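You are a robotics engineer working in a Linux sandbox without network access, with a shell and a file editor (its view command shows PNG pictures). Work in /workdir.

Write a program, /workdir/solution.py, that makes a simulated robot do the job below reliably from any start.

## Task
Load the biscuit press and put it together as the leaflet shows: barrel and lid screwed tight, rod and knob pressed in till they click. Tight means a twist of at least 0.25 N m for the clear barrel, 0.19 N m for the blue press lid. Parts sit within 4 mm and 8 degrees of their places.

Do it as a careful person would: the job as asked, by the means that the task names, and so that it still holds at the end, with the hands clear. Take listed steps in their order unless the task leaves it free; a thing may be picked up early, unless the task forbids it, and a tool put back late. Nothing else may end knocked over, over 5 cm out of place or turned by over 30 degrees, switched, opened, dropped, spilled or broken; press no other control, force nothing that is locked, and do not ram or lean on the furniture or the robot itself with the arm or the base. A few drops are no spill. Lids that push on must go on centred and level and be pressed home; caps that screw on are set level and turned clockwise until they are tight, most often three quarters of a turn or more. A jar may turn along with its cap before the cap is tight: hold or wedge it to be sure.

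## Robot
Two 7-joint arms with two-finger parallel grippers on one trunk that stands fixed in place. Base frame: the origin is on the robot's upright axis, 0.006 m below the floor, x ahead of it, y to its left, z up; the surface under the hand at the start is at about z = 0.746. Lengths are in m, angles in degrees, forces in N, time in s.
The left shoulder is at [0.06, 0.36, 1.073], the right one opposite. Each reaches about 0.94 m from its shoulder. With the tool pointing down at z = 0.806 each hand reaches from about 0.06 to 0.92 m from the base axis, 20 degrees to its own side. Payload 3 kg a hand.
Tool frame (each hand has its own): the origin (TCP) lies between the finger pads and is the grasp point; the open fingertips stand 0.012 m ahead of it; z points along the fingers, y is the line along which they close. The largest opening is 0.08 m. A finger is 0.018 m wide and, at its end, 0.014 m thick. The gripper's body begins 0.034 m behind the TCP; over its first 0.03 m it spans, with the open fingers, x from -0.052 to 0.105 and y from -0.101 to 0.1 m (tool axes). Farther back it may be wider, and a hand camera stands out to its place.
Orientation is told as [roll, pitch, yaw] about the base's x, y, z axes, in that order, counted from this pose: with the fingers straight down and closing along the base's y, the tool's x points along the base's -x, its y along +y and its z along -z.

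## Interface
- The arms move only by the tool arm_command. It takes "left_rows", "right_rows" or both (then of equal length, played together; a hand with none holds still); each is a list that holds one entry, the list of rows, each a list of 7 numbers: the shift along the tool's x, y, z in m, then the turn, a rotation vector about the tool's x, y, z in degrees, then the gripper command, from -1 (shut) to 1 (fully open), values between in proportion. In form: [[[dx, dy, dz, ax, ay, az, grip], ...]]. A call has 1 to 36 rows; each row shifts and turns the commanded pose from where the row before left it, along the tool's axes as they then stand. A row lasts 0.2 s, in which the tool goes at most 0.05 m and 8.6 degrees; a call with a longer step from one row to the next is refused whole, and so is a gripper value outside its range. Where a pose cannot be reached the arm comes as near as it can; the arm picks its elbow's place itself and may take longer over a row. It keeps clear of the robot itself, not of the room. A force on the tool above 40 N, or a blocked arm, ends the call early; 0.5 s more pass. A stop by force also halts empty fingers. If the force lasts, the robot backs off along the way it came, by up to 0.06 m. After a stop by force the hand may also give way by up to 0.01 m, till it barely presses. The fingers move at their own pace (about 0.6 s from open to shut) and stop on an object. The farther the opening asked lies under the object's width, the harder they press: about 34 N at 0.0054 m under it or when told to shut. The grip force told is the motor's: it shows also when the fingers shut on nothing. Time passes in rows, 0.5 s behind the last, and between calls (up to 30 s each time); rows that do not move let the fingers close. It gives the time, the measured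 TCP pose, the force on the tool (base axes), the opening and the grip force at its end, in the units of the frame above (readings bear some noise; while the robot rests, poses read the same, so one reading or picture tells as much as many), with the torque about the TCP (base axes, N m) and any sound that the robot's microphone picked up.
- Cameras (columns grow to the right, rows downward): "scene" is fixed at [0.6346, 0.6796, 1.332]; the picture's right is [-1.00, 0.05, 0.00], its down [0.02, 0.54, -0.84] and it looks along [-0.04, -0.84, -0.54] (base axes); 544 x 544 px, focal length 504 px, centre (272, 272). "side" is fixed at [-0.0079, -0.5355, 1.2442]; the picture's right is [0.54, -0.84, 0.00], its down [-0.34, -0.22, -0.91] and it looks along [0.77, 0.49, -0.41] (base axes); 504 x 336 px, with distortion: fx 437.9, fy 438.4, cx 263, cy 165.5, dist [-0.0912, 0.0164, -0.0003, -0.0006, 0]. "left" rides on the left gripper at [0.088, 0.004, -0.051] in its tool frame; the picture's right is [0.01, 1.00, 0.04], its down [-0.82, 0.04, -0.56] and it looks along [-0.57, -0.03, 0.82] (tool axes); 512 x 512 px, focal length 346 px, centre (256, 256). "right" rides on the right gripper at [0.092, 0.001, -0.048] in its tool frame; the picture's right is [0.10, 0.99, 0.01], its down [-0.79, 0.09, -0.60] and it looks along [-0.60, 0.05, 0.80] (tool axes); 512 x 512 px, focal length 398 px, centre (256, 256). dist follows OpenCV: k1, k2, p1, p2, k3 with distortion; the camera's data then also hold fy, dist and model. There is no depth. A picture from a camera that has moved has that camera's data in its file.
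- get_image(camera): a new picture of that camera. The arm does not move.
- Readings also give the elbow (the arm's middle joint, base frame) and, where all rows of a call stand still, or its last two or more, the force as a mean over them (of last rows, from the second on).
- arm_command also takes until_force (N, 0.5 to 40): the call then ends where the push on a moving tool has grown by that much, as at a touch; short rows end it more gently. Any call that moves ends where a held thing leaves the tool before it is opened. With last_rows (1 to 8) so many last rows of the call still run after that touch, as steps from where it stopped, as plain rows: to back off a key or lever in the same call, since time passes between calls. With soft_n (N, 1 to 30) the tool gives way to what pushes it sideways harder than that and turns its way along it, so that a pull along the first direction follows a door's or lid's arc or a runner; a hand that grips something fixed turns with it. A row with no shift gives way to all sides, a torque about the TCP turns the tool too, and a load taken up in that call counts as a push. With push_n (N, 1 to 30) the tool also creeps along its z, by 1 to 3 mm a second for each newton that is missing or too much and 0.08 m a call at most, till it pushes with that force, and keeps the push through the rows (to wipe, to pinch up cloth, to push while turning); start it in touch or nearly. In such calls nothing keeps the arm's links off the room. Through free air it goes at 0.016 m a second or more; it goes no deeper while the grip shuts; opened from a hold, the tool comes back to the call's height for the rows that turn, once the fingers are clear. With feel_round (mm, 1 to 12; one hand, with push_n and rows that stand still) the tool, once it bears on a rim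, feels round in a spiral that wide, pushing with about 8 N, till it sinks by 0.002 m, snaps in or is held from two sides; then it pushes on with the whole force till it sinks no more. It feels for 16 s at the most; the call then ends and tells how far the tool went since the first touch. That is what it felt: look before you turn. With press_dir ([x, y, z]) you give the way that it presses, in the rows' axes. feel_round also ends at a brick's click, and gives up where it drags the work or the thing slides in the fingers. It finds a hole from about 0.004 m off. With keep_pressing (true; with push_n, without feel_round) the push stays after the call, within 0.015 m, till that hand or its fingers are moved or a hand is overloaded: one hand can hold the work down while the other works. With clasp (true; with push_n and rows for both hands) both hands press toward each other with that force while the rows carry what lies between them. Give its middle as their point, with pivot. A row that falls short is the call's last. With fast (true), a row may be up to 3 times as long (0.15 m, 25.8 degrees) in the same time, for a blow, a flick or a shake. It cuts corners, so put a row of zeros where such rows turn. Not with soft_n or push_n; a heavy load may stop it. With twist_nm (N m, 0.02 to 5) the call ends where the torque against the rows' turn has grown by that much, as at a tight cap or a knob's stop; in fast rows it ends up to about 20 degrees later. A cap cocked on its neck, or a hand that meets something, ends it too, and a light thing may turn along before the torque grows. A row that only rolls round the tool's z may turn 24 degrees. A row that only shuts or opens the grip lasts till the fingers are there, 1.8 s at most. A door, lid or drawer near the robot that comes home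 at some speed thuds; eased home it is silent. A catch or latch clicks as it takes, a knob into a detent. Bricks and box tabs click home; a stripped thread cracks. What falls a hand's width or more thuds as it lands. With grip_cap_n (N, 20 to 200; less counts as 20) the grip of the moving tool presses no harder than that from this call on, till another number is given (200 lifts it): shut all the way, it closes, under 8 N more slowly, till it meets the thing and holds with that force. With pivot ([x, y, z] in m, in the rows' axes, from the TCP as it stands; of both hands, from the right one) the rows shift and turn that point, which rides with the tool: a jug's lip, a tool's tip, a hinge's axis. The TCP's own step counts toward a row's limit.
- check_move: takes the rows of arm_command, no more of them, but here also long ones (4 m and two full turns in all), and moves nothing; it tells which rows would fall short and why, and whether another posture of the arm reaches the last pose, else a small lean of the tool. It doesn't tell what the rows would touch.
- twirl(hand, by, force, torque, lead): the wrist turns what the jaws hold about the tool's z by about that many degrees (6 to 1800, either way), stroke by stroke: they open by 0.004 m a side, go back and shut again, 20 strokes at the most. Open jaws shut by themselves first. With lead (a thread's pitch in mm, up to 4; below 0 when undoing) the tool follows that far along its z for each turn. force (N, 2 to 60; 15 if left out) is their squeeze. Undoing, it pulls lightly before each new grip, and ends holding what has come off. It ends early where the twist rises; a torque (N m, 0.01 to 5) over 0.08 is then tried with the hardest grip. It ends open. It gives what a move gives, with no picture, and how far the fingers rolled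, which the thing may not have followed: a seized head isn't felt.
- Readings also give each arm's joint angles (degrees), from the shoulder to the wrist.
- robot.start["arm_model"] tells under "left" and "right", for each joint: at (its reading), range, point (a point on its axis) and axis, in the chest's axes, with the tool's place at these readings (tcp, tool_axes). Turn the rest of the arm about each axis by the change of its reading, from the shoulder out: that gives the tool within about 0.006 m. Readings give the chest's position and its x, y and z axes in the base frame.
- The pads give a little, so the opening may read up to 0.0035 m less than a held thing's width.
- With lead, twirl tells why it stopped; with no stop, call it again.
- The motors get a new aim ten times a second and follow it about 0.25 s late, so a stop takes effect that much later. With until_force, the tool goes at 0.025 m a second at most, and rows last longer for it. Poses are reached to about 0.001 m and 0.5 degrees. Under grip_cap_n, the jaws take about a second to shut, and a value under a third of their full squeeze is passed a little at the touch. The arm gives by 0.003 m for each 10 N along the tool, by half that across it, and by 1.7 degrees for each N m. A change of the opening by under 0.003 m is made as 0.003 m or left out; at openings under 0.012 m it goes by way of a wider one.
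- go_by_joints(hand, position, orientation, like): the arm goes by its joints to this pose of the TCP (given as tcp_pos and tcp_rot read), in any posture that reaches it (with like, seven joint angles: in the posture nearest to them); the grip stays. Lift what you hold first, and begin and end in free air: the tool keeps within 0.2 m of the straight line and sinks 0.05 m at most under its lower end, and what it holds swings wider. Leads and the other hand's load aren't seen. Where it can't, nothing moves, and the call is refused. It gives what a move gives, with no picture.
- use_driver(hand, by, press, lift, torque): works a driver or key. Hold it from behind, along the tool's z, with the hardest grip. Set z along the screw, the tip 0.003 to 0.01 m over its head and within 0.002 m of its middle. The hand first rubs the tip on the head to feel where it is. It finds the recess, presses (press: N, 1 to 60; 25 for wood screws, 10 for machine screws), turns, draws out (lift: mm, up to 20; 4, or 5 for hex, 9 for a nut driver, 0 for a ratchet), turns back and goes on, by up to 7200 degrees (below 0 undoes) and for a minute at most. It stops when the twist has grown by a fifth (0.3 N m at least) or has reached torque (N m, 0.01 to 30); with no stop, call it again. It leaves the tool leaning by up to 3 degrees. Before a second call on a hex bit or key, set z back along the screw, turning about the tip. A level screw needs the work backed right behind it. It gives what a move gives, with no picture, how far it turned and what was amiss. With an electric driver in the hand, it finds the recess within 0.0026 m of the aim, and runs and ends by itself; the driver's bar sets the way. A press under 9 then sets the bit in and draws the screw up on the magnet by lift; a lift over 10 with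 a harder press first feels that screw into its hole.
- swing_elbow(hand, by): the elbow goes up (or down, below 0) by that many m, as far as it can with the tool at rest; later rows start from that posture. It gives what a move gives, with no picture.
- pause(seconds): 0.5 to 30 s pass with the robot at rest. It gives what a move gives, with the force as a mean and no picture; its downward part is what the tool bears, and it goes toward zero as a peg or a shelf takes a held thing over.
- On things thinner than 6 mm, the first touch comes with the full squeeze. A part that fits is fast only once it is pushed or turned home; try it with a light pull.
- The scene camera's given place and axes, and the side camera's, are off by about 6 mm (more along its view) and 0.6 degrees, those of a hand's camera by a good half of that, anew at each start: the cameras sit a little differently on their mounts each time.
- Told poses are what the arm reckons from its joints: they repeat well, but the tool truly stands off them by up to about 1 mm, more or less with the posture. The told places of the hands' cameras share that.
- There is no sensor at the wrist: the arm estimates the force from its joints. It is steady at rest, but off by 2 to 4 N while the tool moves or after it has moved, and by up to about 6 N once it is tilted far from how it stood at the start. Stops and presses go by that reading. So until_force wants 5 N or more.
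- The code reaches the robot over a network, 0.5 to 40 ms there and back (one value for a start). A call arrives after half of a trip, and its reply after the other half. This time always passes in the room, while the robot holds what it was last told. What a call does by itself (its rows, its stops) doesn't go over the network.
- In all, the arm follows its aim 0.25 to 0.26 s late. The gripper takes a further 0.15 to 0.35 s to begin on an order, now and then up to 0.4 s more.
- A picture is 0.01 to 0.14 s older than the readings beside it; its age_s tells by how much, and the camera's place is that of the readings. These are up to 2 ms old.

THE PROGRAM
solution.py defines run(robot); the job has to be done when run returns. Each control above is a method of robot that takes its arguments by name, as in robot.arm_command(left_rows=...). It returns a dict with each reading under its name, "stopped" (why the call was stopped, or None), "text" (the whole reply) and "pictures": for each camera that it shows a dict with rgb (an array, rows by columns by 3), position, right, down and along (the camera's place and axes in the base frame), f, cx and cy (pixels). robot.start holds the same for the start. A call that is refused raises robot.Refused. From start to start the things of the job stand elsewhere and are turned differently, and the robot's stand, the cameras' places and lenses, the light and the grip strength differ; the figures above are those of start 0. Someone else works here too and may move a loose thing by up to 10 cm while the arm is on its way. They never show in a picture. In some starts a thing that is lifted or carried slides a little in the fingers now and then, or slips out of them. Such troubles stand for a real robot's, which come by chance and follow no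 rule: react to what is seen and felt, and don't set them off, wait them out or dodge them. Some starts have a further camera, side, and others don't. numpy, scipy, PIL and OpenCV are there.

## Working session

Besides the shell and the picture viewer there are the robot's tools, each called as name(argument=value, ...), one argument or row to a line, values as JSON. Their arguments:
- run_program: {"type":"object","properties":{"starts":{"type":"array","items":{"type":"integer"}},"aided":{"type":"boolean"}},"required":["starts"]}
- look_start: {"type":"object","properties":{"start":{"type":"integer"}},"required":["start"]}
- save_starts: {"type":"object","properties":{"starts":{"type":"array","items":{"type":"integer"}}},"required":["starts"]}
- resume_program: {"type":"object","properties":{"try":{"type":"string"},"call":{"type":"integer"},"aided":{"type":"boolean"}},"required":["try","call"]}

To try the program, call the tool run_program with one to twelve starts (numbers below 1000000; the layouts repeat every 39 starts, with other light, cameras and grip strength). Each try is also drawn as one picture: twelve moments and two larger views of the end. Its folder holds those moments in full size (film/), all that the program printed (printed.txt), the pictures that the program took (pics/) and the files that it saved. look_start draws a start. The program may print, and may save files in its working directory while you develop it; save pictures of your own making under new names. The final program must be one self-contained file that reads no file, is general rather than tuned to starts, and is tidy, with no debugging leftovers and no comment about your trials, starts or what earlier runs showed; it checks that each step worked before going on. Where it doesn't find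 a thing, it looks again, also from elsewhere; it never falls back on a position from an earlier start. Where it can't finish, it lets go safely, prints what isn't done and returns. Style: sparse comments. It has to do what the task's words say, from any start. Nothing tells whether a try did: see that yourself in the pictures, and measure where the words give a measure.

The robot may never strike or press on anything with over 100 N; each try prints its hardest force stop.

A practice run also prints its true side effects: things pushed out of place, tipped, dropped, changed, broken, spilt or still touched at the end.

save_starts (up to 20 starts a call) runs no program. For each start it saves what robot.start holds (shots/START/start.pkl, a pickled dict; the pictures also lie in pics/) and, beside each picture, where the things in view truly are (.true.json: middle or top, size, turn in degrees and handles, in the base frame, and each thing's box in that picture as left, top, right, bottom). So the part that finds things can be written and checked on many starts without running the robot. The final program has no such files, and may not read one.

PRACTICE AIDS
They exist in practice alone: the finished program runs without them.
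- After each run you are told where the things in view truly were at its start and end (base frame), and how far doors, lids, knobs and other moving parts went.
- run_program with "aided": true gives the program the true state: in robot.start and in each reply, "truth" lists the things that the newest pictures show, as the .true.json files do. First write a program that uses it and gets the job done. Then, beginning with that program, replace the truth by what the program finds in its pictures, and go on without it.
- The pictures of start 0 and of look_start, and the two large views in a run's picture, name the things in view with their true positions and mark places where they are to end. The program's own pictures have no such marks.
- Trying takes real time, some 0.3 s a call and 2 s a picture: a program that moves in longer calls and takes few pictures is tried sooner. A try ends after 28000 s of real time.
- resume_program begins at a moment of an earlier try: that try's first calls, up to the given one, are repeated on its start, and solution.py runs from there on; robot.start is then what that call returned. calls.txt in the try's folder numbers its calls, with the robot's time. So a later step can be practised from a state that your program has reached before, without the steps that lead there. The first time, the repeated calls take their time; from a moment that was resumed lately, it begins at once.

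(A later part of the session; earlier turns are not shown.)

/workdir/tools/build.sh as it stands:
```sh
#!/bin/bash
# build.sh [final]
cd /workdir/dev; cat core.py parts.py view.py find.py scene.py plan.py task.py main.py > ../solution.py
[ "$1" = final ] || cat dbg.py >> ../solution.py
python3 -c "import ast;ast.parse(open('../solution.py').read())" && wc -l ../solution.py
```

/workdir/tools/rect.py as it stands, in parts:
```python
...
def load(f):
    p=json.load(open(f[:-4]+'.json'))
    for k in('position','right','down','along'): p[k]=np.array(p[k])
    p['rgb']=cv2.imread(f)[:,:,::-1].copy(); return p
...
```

```bash
cd /workdir && cat dev/parts.py dev/view.py dev/find.py
```

```text
# Colour classes: ranges of log(red / green), log(blue / green) and log(brightness / the picture's median).
GREY = (-0.2, 0.2), (-0.25, 0.2), (-0.9, 1.5)
CLEAR = (-0.15, 0.18), (-0.22, 0.15), (-0.6, 0.7)
WHITE = (-0.16, 0.18), (-0.28, 0.15), (-0.15, 1.5)
BLACK = (-0.2, 0.2), (-0.22, 0.2), (-2.5, -0.05)
GOLD = (-0.08, 0.55), (-2.2, -0.25), (-1.4, 1.5)
GLARE = (-0.2, 0.2), (-0.4, 0.2), (0.3, 2.5)
TAN = (0, 0.45), (-1.3, -0.25), (-0.7, 1.2)
RED = (0.45, 2.2), (-1.2, 0.35), (-1.8, 0.8)
BLUE = (-1.2, -0.08), (0.15, 1), (-1.4, 1)
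MIRROR = (-0.2, 0.45), (-0.7, 0.2), (-1, 1.5)

# Nominal shapes in mm, as tubes (inner radius, outer radius, bottom, top); one common scale is measured.
# A part may start on a stand of some height, have a bar across it, or not lie level when it is on its side.
SHAPES = {
    "foot": dict(tubes=[(24.3, 28.65, 12.5, 25), (20, 28.6, 0, 12.5)], colour=GREY),
    "disc": dict(tubes=[(0, 23.45, 0, 2.8)], colour=GOLD, stand=31),
    "barrel": dict(tubes=[(21, 23, 0, 100), (0, 23.8, 0.5, 9), (0, 23.8, 91, 99.5)], colour=CLEAR),
    "dough": dict(tubes=[(0, 19.3, 0, 79.5)], colour=TAN),
    "piston": dict(tubes=[(0, 20.1, 0, 10), (6.3, 10.4, 10, 28)], colour=WHITE, slump=117),
    "rod": dict(tubes=[(0, 5.9, 0, 65.5), (0, 3.75, 65.5, 92)], colour=MIRROR, stand=4),
    "lid": dict(tubes=[(6.5, 27.8, 21.8, 25.8), (21, 28.7, 10, 21.8), (24.3, 28.7, 0, 10)], colour=BLUE),
    "collar": dict(tubes=[(6.5, 11.65, 0, 17.8)], colour=RED),
    "handle": dict(tubes=[(4.5, 10.7, 0, 15.8)], colour=BLACK, bar=(41.7, 8, 7)),
    "knob": dict(tubes=[(0, 11.65, 10, 18.7), (4, 11.65, 0, 10)], colour=BLUE),
}


class Part:
    """A part of the press. Its pose is that of its middle, with z along its axis."""

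    scale = 1.0

    def __init__(self, name, tubes, colour, stand=0, bar=None, slump=90):
        self.name, self.colour, self.stand, self.bar, self.slump = name, colour, stand, bar, slump
        self.tubes = np.array(tubes, float)
        self.tubes[:, 2:] -= self.tubes[:, 3].max() / 2
        self.reversible = name in ("disc", "barrel", "dough", "collar", "handle")
        self.one_sided = name in ("foot", "piston", "lid", "knob")
        self.pose = None

    @property
    def centre(self):
        return self.pose[:3, 3].copy()

    @property
    def length(self):
        return mm(2 * self.tubes[:, 3].max())

    @property
    def radius(self):
        return mm(self.tubes[:, 1].max())

    @property
    def lying(self):
        return bool(abs(self.pose[2, 2]) < 0.7)

    @property
    def inverted(self):
        return self.pose[2, 2] < -0.7 and not self.reversible

    @property
    def propped(self):
        return np.linalg.norm(between(self.pose, self.toppled(self.pose))[1]) > 6

    @property
    def directed(self):
        """Whether it matters how the part is turned on the table."""
        return self.lying or bool(self.bar)

    def faces(self):
        """For each face that the part can rest on, the usual one first, the ways it may be turned."""
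        yaws = [turn(Z * yaw) for yaw in range(0, 180 if self.reversible else 360, 10)]
        upright, lying = yaws if self.bar else yaws[:1], [yaw @ turn(X * self.slump) for yaw in yaws]
        if self.bar:  # on its edge it rocks on the hub until an end touches
            lying = [rest @ turn(Z * rock) for rest in lying for rock in (4, -4)]
        if self.name == "disc":  # it stays on its rim only where it leans on something
            lying = [turn(circle(side) * tilt) for side in range(0, 360, 30) for tilt in (20, 33, 46, 60)]
        if self.name == "barrel":
            return [lying, upright, [yaw @ turn(X * tilt) for yaw in yaws for tilt in (68, 77, 103, 112)]]
        return [upright, lying] + [[turn(X * 180)]] * self.one_sided

    def toppled(self, pose):
        """The pose turned onto the nearest face that the part can rest on."""
        tilt = np.degrees(np.arccos(np.clip(pose[2, 2], -1, 1)))
        fall = min(np.subtract((0, self.slump, 180), tilt), key=abs)
        return turn(unit(np.cross(Z, pose[:3, 2])) * fall, pose[:3, 3]) @ pose

    def holds(self, local, margin):
        """Which points (nominal mm, in the part's frame) lie in the part grown by the margin."""
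        spread, height = np.hypot(local[..., 0], local[..., 1]), local[..., 2]
        inside = (np.abs(local) < np.add(self.bar, margin)).all(-1) if self.bar else False
        for inner, outer, bottom, top in self.tubes + np.array([-1, 1, -1, 1]) * margin:
            inside = inside | (spread > inner) & (spread < outer) & (height > bottom) & (height < top)
        return inside

    def gaps(self, points, pose):
        """How far the points lie outside the part's bounds."""
        x, y, z = np.abs(apply(np.linalg.inv(pose), points)).T
        spread = np.hypot((x - mm(self.bar[0] - 7)).clip(0) if self.bar else x, y)
        return np.hypot((spread - self.radius).clip(0), (z - self.length / 2).clip(0))

    def hides(self, points, eye, pose, margin=-0.25):
        local, eye = (apply(np.linalg.inv(pose), p) / mm(1) for p in (points, eye))
        steps = np.linspace(0.8, 10, 40)[:, None, None] ** 2
        return self.holds(local + unit(eye - local) * steps, margin).any(0)

    def outline(self, pose, eye, spacing):
        """Points and directions of the edges that show from the eye."""
        toward = apply(np.linalg.inv(pose), eye) / mm(1)
        points, tangents = [], []

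        def line(a, b):
            count = max(2, int(np.linalg.norm(b - a) / spacing))
            points.append(np.linspace(a, b, 2 * count + 1)[1::2])
            tangents.append(np.tile(unit(b - a), (count, 1)))

        rims = [rim for tube in self.tubes for rim in itertools.product(tube[:2], tube[2:])]
        for radius, height in rims:
            if radius and rims.count((radius, height)) == 1:  # flush joints do not show
                spokes = circle(np.linspace(0, 360, max(12, int(6.3 * radius / spacing)), endpoint=False))
                points.append(radius * spokes + Z * height)
                tangents.append(np.cross(Z, spokes))
        for inner, outer, bottom, top in self.tubes:
            spread = np.hypot(*toward[:2])
            for radius in (outer, inner * (self.colour is CLEAR)):
                if 0 < radius < spread:
                    for side in circle(heading(toward) + np.degrees(np.arccos(radius / spread)) * np.array([-1, 1])):
                        line(radius * side + Z * bottom, radius * side + Z * top)
        if self.bar:
            box = corners(np.negative(self.bar), self.bar)
            for a, b in itertools.combinations(box, 2):
                if (a != b).sum() == 1:
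                    line(a, b)
        points, tangents = apply(pose, mm(np.concatenate(points))), np.concatenate(tangents) @ pose[:3, :3].T
        shown = np.linalg.norm(np.cross(tangents, unit(eye - points)), axis=1) > 0.3
        if self.colour is not CLEAR:
            shown &= ~self.hides(points, eye, pose)
        return points[shown], tangents[shown]

    def surface(self, pose=None):
        """Points spread over the outside."""
        points = []
        if self.bar:
            points += [corners(np.negative(self.bar), self.bar) * [share, 1, 1] for share in np.linspace(0.3, 1, 5)]
        for _, outer, bottom, top in self.tubes:
            rim = outer * circle(np.linspace(0, 360, int(outer) + 4, endpoint=False))
            points += [rim + Z * height for height in np.linspace(bottom, top, int((top - bottom) / 9) + 2)]
        return apply(self.pose if pose is None else pose, mm(np.concatenate(points)))

    def bulk(self):
        """Points spread over the outside and through the inside."""
        return np.concatenate([self.centre + share * (self.surface() - self.centre) for share in (1, 0.6, 0.2)])

    def patch(self, pose):
        """Points that show the part's colour."""
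        inner, outer, bottom, top = self.tubes[0]
        if self.bar or abs(pose[2, 2]) < 0.7:
            end = X * self.bar[0] if self.bar else Z * self.tubes[:, 3].max()
            return apply(pose, mm(np.linspace(-0.7 * end, 0.7 * end, 12)))
        height = (top + bottom) / 2 + np.sign(pose[2, 2]) * max(0, (top - bottom) / 2 - 3)
        return apply(pose, mm(circle(np.arange(0, 360, 30)) * max(0.7 * outer, (inner + outer) / 2) + Z * height))


def mm(nominal):
    return nominal * Part.scale / 1000


def circle(angles):
    angles = np.radians(angles)
    return np.stack([np.cos(angles), np.sin(angles), 0 * angles], -1)


def corners(low, high):
    return np.stack(np.meshgrid(*np.transpose([low, high])), -1).reshape(-1, 3)


def finger_boxes(width):
    """Opposite corners of the pads and of the fingers above them, in the tool frame."""
    boxes = np.array([[[-9, 0, -5], [9, 14, 12]], [[-10.5, 2, -34], [10.5, 25, -5]]]) / 1000 + Y * width / 2
    return np.sort(np.concatenate([boxes, boxes * [1, -1, 1]]), axis=1)


def sample(image, pixels):
    flat = np.zeros((pixels.size // 512 + 1, 256, 2), np.float32)
    flat.reshape(-1)[:pixels.size] = pixels.reshape(-1)
    values = cv2.remap(image, flat, None, cv2.INTER_LINEAR).reshape(-1, *image.shape[2:])
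    return values[:pixels.size // 2].reshape(pixels.shape[:-1] + image.shape[2:])


def vertex(before, at, after):
    """Where between three samples their parabola is lowest."""
    return np.clip((before - after) / (2 * (before + after - 2 * at) + 1e-6), -0.5, 0.5)


class View:
    """One picture of a hand camera. All its pictures share the error of its mount (shift and turn, tool axes)."""

    def __init__(self, picture, tool, width, error):
        self.picture, self.tool, self.width, self.error = picture, tool, width, error
        self.told = shift(picture["position"])
        self.told[:3, :3] = np.transpose([picture["right"], picture["down"], picture["along"]])
        self.focal, self.centre = picture["f"], np.array([picture["cx"], picture["cy"]]) - 0.5
        self.mount(error)
        self.free = np.zeros(np.shape(picture["rgb"])[:2], np.float32)
        self.free[3:-3, 3:-3] = 1
        for low, high in finger_boxes(width):
            self.blank(apply(tool, corners(low - 0.003, high + 0.003)))

    @property
    def image(self):
        return np.asarray(self.picture["rgb"], np.float32)

    def shrunk(self, factor):
        small = {key: self.picture[key] * factor for key in ("f", "cx", "cy")}
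        small["rgb"] = cv2.resize(self.image, None, fx=factor, fy=factor, interpolation=cv2.INTER_AREA)
        return View({**self.picture, **small}, self.tool, self.width, self.error)

    def mount(self, error):
        self.position = self.told[:3, 3] + self.tool[:3, :3] @ error[:3]
        self.axes = (turn(self.tool[:3, :3] @ error[3:]) @ self.told)[:3, :3].T

    def displace(self, vector):
        self.told = shift(vector) @ self.told
        self.mount(self.error)

    def project(self, points):
        local = (points - self.position) @ self.axes.T
        return self.focal * local[..., :2] / np.maximum(local[..., 2:], 0.005) + self.centre

    def rays(self, pixels):
        return (pixels - self.centre) / self.focal @ self.axes[:2] + self.axes[2]

    def normals(self, points, tangents):
        along = unit(self.project(points + tangents * 1e-4) - self.project(points))
        return along[:, ::-1] * [1, -1]

    def blank(self, points):
        cv2.fillConvexPoly(self.free, cv2.convexHull(self.project(points).astype(np.int32)), 0)

    def sees(self, points):
        return sample(self.free, self.project(points)) > 0.99

    def hues(self):
        smooth = cv2.GaussianBlur(self.image, (0, 0), 1) + 8
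        red, green, blue = cv2.split(smooth)
        light = smooth.mean(2)
        return np.log(np.dstack([red / green, blue / green, light / np.median(light[::4, ::4])]))

    def likeness(self, colour, pixels):
        low, high = np.transpose(colour).astype(np.float32)
        hues = sample(self.hues, pixels)
        from_above = self.axes[2, 2] < -0.55  # the sides of things lie in shade
        beyond = np.maximum(low - hues, hues - high).clip(0) @ np.float32([12, 8, 3 * from_above])
        return (1 - beyond).clip(0)

    def glints(self):
        """How much brighter than its surroundings the brightest spot near each pixel is."""
        blue = np.log(self.image[..., 2] + 8)
        return cv2.dilate(cv2.GaussianBlur(blue, (0, 0), 1.5) - cv2.GaussianBlur(blue, (0, 0), 7), np.ones((9, 9)))

    def shows_table(self, points):
        """Which of the points fall on pixels of the table's colour."""
        middle = square(20, 0.0075) * [1, 3, 1] + [0.6, 0, TABLE]
        middle = middle[self.sees(middle)]
        if not len(middle):
            return np.zeros(len(points), bool)
        table = np.median(sample(self.hues, self.project(middle)), 0)
        return (np.abs(sample(self.hues, self.project(points)) - table) < [0.08, 0.1, 0.6]).all(1)

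    def grain(self):
        """The doubled angle of the edges' normals, as vectors whose length saturates with contrast."""
        smooth = cv2.GaussianBlur(np.sqrt(self.image + 8), (0, 0), 1)
        du, dv = cv2.Sobel(smooth, -1, 1, 0, scale=1 / 8), cv2.Sobel(smooth, -1, 0, 1, scale=1 / 8)
        uu, vv, uv = (cv2.GaussianBlur(product.mean(2), (0, 0), 0.8) for product in (du * du, dv * dv, du * dv))
        return np.dstack([uu - vv, 2 * uv]) / (uu + vv + 0.1 ** 2)[..., None]


def stereo(view, others):
    """Sweeps level planes through pictures taken side by side; gives the table's height and the points above it."""
    def detail(one):
        light = np.sqrt(one.image + 8)
        return cv2.GaussianBlur(light, (0, 0), 0.9) - cv2.GaussianBlur(light, (0, 0), 5)

    def height(index):
        return view.position[2] - 1 / (0.7 + 0.06 * index)

    def landing(pixels, level):
        rays = view.rays(pixels)
        return view.position + rays * ((level - view.position[2]) / rays[:, 2])[:, None]

    frame = np.float32([[128, 64], [384, 64], [384, 256], [128, 256]])
    levels = height(np.arange(135))
    own, details = detail(view), [detail(other) for other in others]
    size, costs = own.shape[1::-1], np.empty((len(levels), *view.free[::2, ::2].shape), np.float32)
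    for level, layer in zip(levels, costs):
        cost, valid = 0, view.free
        for other, image in zip(others, details):
            warp = cv2.getPerspectiveTransform(np.float32(other.project(landing(frame, level))), frame)
            cost = cost + cv2.absdiff(cv2.warpPerspective(image, warp, size), own)
            valid = valid * cv2.warpPerspective(other.free, warp, size, flags=cv2.INTER_NEAREST)
        layer[:] = cv2.blur(cv2.transform(cost, np.ones((1, 3))) + 1000 * (1 - valid), (7, 7))[::2, ::2]

    near = np.flatnonzero(np.abs(levels - TABLE) < 0.045)
    judged = costs[near].max(0) < 15
    votes = np.log(costs[near][:, judged] + 0.01).mean(1)
    top = 1 + votes[1:-1].argmin()
    table = height(near[top] + vertex(*votes[top - 1:top + 2]))

    best = 1 + costs[1:-1].argmin(0)
    around = np.take_along_axis(costs, best + np.arange(-1, 2)[:, None, None], 0)
    sure = judged & (around[1] < 0.65 * costs[levels < table + 0.005].min(0))
    np.put_along_axis(costs, (best + np.arange(-3, 4)[:, None, None]).clip(0, len(levels) - 1), 99, 0)
    sure &= around[1] < 0.7 * costs.min(0)  # no other height fits nearly as well
    rows, columns = np.nonzero(cv2.filterSpeckles(np.int16(best * sure), 0, 14, 1)[0])
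    level = height(best + vertex(*around))[rows, columns]
    return table, landing(2.0 * np.stack([columns, rows], 1), level)


Fit = collections.namedtuple("Fit", "motion growth mount score worst")


def edges(part, pose, view, spacing, cover):
    points, tangents = part.outline(pose, view.position, spacing)
    shown = np.ones(len(points), bool)
    for other in cover:
        if other is not part and other.colour is not CLEAR:
            shown &= ~other.hides(points, view.position, other.pose)
    return points[shown], view.normals(points[shown], tangents[shown])


def match(part, pose, view, offsets, cover=(), spacing=5):
    """How well the picture shows the part at each offset from the pose, and how much of it is in sight there."""
    points, normals = edges(part, pose, view, spacing, cover)
    if len(points) < 6:
        return np.zeros((2, len(offsets)))
    moves = np.float32(view.project(pose[:3, 3] + offsets) - view.project(pose[:3, 3]))[:, None]
    pixels = moves + np.float32(view.project(points))
    u, v = np.float32(normals.T)
    free = sample(view.free, pixels)
    grain = sample(view.grain, pixels)
    score = (free * (grain[..., 0] * (u * u - v * v) + grain[..., 1] * 2 * u * v)).sum(1) / (free.sum(1) + 2)
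    pixels = moves + np.float32(view.project(part.patch(pose)))
    tint = np.maximum(view.likeness(part.colour, pixels), 0.5 - sample(view.free, pixels))
    if part.colour is GOLD:
        tint = np.maximum(tint, 0.5 * view.likeness(GLARE, pixels))
    return score.clip(0) * np.minimum(1, tint.mean(1) / 0.6), np.clip(2 * free.mean(1) - 0.6, 0, 1)


def square(count, step):
    line = np.arange(-count, count + 1) * step
    return np.stack(np.meshgrid(line, line, [0]), -1).reshape(-1, 3)


def search(part, views, rests, cells, cover=()):
    """Scores and poses, best first, of the part in any of its resting poses near any of the cells."""
    middle = rests[0][:3, 3]
    seen = np.array([view.sees(cells + middle) for view in views])
    probes = part.patch(rests[0])[::3] if len(rests) == 1 else [middle]
    alike = np.max([[view.likeness(part.colour, view.project(cells + probe)) for probe in probes] for view in views], 1)
    likely = (seen * alike).sum(0) > 0.6 * seen.sum(0)
    offsets = square(8, 0.0025)
    found = []
    for tile in np.unique(np.round(cells[likely] / 0.035), axis=0) * 0.035:
        near = sorted((view for view in views if view.sees(tile + middle + offsets[::36]).mean() > 0.3),
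                      key=lambda view: np.linalg.norm(view.position - tile - middle))[:4]
        for rest in rests * bool(near):
            total, weight = 0, 0.5
            for view in near:
                score, sight = match(part, shift(tile) @ rest, view, offsets, cover)
                total += sight * (0.8 * cv2.dilate(score.reshape(17, 17), np.ones((3, 3))).ravel() + 0.2 * score)
                weight += sight
                if (total / weight).max() < 0.14 and weight.min() > 1.4:
                    break
            found.append(((total / weight).max(), shift(tile + offsets[(total / weight).argmax()]) @ rest))
    return sorted(found, key=lambda item: -item[0])


def agreement(items, views, offsets, cover=(), spacing=5):
    """How well all the views show the items, which are parts with their poses, at each offset."""
    score, sight = np.stack([match(*item, view, offsets, cover, spacing) for item in items for view in views], 1)
    return (score * sight).sum(0) / (sight.sum(0) + 0.3)


def coincidence(views, points):
    """How alike two views show the edges at the points."""
    return np.corrcoef([np.linalg.norm(sample(view.grain, view.project(points)), axis=1) for view in views])[0, 1]


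def settle(part, views, pose, rise, cover=()):
    """The best score within a few mm of the pose, and the pose that has it."""
    offsets = np.concatenate([square(7, 0.0005) + Z * height for height in np.arange(-rise, rise + 1e-6, 0.00075)])
    scores = agreement([(part, pose)], views, offsets, cover, 2.5) * (1 - 18 * np.linalg.norm(offsets, axis=1))
    return scores.max(), shift(offsets[scores.argmax()]) @ pose


def leaning(part, views, centre, tilts, rise, cover=()):
    """The pose near the centre that matches best, among those that lean by one of the tilts."""
    leans = {tuple(circle(side) * tilt) for side in range(0, 360, 30) for tilt in tilts}
    found = [settle(part, views, shift(centre) @ turn(lean), rise, cover) for lean in leans]
    return max(found, key=lambda item: item[0])[1]


def nearest_edges(view, pixels, normals, reach):
    """How far along each normal the picture's edge lies, and how clear it is."""
    steps = np.arange(-reach - 2, reach + 2.1, 0.5)
    across = pixels[:, None] + steps[:, None] * normals[:, None]
    along = normals[:, None, ::-1] * [1, -1]
    profile = sample(view.image, np.stack([across + along * side for side in (-2, -1, 0, 1, 2)])).mean(0)
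    slope = np.linalg.norm(ndimage.gaussian_filter1d(profile, 1.3, axis=1, order=1, mode="nearest"), axis=2)
    before, at, after = slope[:, :-2], slope[:, 1:-1], slope[:, 2:]
    clarity = at ** 2 / (at ** 2 + 3 ** 2 + 0.1 * at.max(1, keepdims=True) ** 2) * (at >= before) * (at > after)
    clarity *= (sample(view.free, across[:, 1:-1]) > 0.99) & (sample(view.free, pixels[:, None]) > 0.99)
    pick = np.arange(len(pixels)), (clarity * np.exp(-(steps[1:-1] / reach) ** 2)).argmax(1)
    distance = steps[1:-1][pick[1]] + 0.5 * vertex(-before[pick], -at[pick], -after[pick])
    return distance, clarity[pick]


def fit(group, views, freedom, slack=(0, 0), axes=np.eye(3), cover=(), roam=0.006):
    """Draws a rigid group of parts onto the edges in the views.

    freedom is the expected spread of its shift and turn in the given axes and of its scale, slack that of the mounts.
    Returns the motion of the group, its change of scale, the change of the last view's mount, and how well it matches,
    on the whole and at worst."""
    mounts = [id(view.error) for view in views]
    slots = [slice(7 + 6 * mounts.index(mount), 13 + 6 * mounts.index(mount)) for mount in mounts]
    spread = np.concatenate([freedom, *[np.repeat(slack, 3)] * len(views)])
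    centre = group[-1].centre
    state = np.zeros(len(spread))

    def update():
        for view, slot in zip(views, slots):
            view.mount(view.error + state[slot])
        motion = shift(axes @ state[:3]) @ turn(axes @ state[3:6], centre)
        grow = shift(centre) @ np.diag([*[1 + state[6]] * 3, 1]) @ shift(-centre)
        return motion, [(part, motion @ grow @ part.pose) for part in group]

    motion, posed = update()
    for reach in [0, 5] * bool(roam) + [3, 2, 2]:
        rows, gaps, weights = [], [], []
        for view, slot in zip(views, slots):
            if not reach:
                step = 1.3 * np.linalg.norm(view.position - centre) / view.focal
                offsets = square(int(roam / step) + 1, step) @ view.axes
                jump = offsets[sum(np.prod(match(*item, view, offsets, cover), 0) for item in posed).argmax()]
            for part, pose in posed:
                points, normals = edges(part, pose, view, 1.5, cover)
                pixels = view.project(points)
                if reach:
                    gap, clarity = nearest_edges(view, pixels, normals, reach)
                else:
                    gap, clarity = (normals * (view.project(points + jump) - pixels)).sum(1), view.sees(points)
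                sight, lever = points - view.position, points - centre
                outward = (normals * (pixels - view.centre)).sum(1)
                rate = view.focal * normals @ view.axes[:2] - np.outer(outward, view.axes[2])
                rate /= np.maximum(sight @ view.axes[2], 0.005)[:, None]
                row, tool = np.zeros((len(points), len(state))), view.tool[:3, :3]
                row[:, :6] = np.hstack([rate @ axes, np.radians(np.cross(lever, rate)) @ axes])
                row[:, 6] = (lever * rate).sum(1)
                row[:, slot] = -np.hstack([rate @ tool, np.radians(np.cross(sight, rate)) @ tool])
                rows.append(row * spread)
                gaps.append(gap + row @ state)
                weights.append(clarity)
        rows, gaps, weights = map(np.concatenate, (rows, gaps, weights))
        solution = state / np.maximum(spread, 1e-9)
        for width in np.geomspace(reach, 0.5, 7) if reach else (100, 30, 10):
            trust = rows.T * weights / (1 + ((gaps - rows @ solution) / width) ** 2) ** 2
            solution = np.linalg.solve(trust @ rows + (2 if reach else 100) * np.eye(len(state)), trust @ gaps)
        state = solution * spread
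        motion, posed = update()
    score, sight = np.hstack([match(*item, view, np.zeros((1, 3)), cover) for view in views for item in posed])
    for view in views:
        view.mount(view.error)
    overall, worst = score @ sight / (sight.sum() + 0.1), score[sight > 0.3].min(initial=1)
    return Fit(motion, state[6], state[slots[-1]], overall, worst)


def fit_either_way(part, views, freedom, slack, **options):
    """Fits a loose part, and turns it over if that explains clearly more edges; returns its pose and the fit."""
    found, freedom = [], np.maximum(freedom, part.propped * np.array([0, 0, 0.003, 4, 4, 0, 0]))
    for part.pose in [part.pose @ turn(X * 180)] * (part.one_sided and not part.lying) + [part.pose]:
        result = fit([part], views, freedom, slack, **options)
        count = sum(len(edges(part, part.pose, view, 2.5, ())[0]) for view in views) * (1 + 0.08 * part.pose[2, 2])
        found.append((count, result.motion @ part.pose, result))
    chance = max(result.score for _, _, result in found) / 2
    return max(found, key=lambda item: item[0] * (item[2].score - chance))[1:]


def clear_fits(part, views, rests, slack):
    """Searches close views for a part that has rolled or toppled; returns the poses and fits that leave no doubt."""
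    expected, found = part.pose, []
    cells = square(5, 0.008) + part.centre * [1, 1, 0]
    for score, part.pose in search(part, [view.shrunk(0.375) for view in views], rests, cells)[:4]:
        if score > 0.15:
            freedom = 0.005, 0.005, 0.0007, 0, 0, 8 * part.directed, 0.01
            found.append(fit_either_way(part, views, freedom, slack, roam=0.004))
    part.pose = expected
    return [(pose, result) for pose, result in found if result.score > (0.33 if part.bar else 0.5)]
```

```bash
cd /workdir && rm -f resume.txt && bash tools/build.sh && python3 - <<'E'
import cv2,numpy as np,glob,json
ims=[]
for s in (231,233,235,237,239,241):
    best=None
    for f in sorted(glob.glob(f'runs/103_start{s}/pics/0[0-9][0-9]_*t.png')):
        im=cv2.imread(f); g=im.min(2)[:300].astype(float); m=(g>0.8*np.percentile(g,99)).astype(np.uint8)
        sc=m[:,100:412].mean()
        j=json.load(open(f[:-3]+'json'))
        if j['along'][2]>-0.7 and (best is None or sc>best[0]): best=(sc,im)
    ims.append(best[1][:300])
cv2.imwrite('/tmp/leaf.png',np.vstack([np.hstack(ims[:3]),np.hstack(ims[3:])]))
E
```

```text
2314 ../solution.py
```

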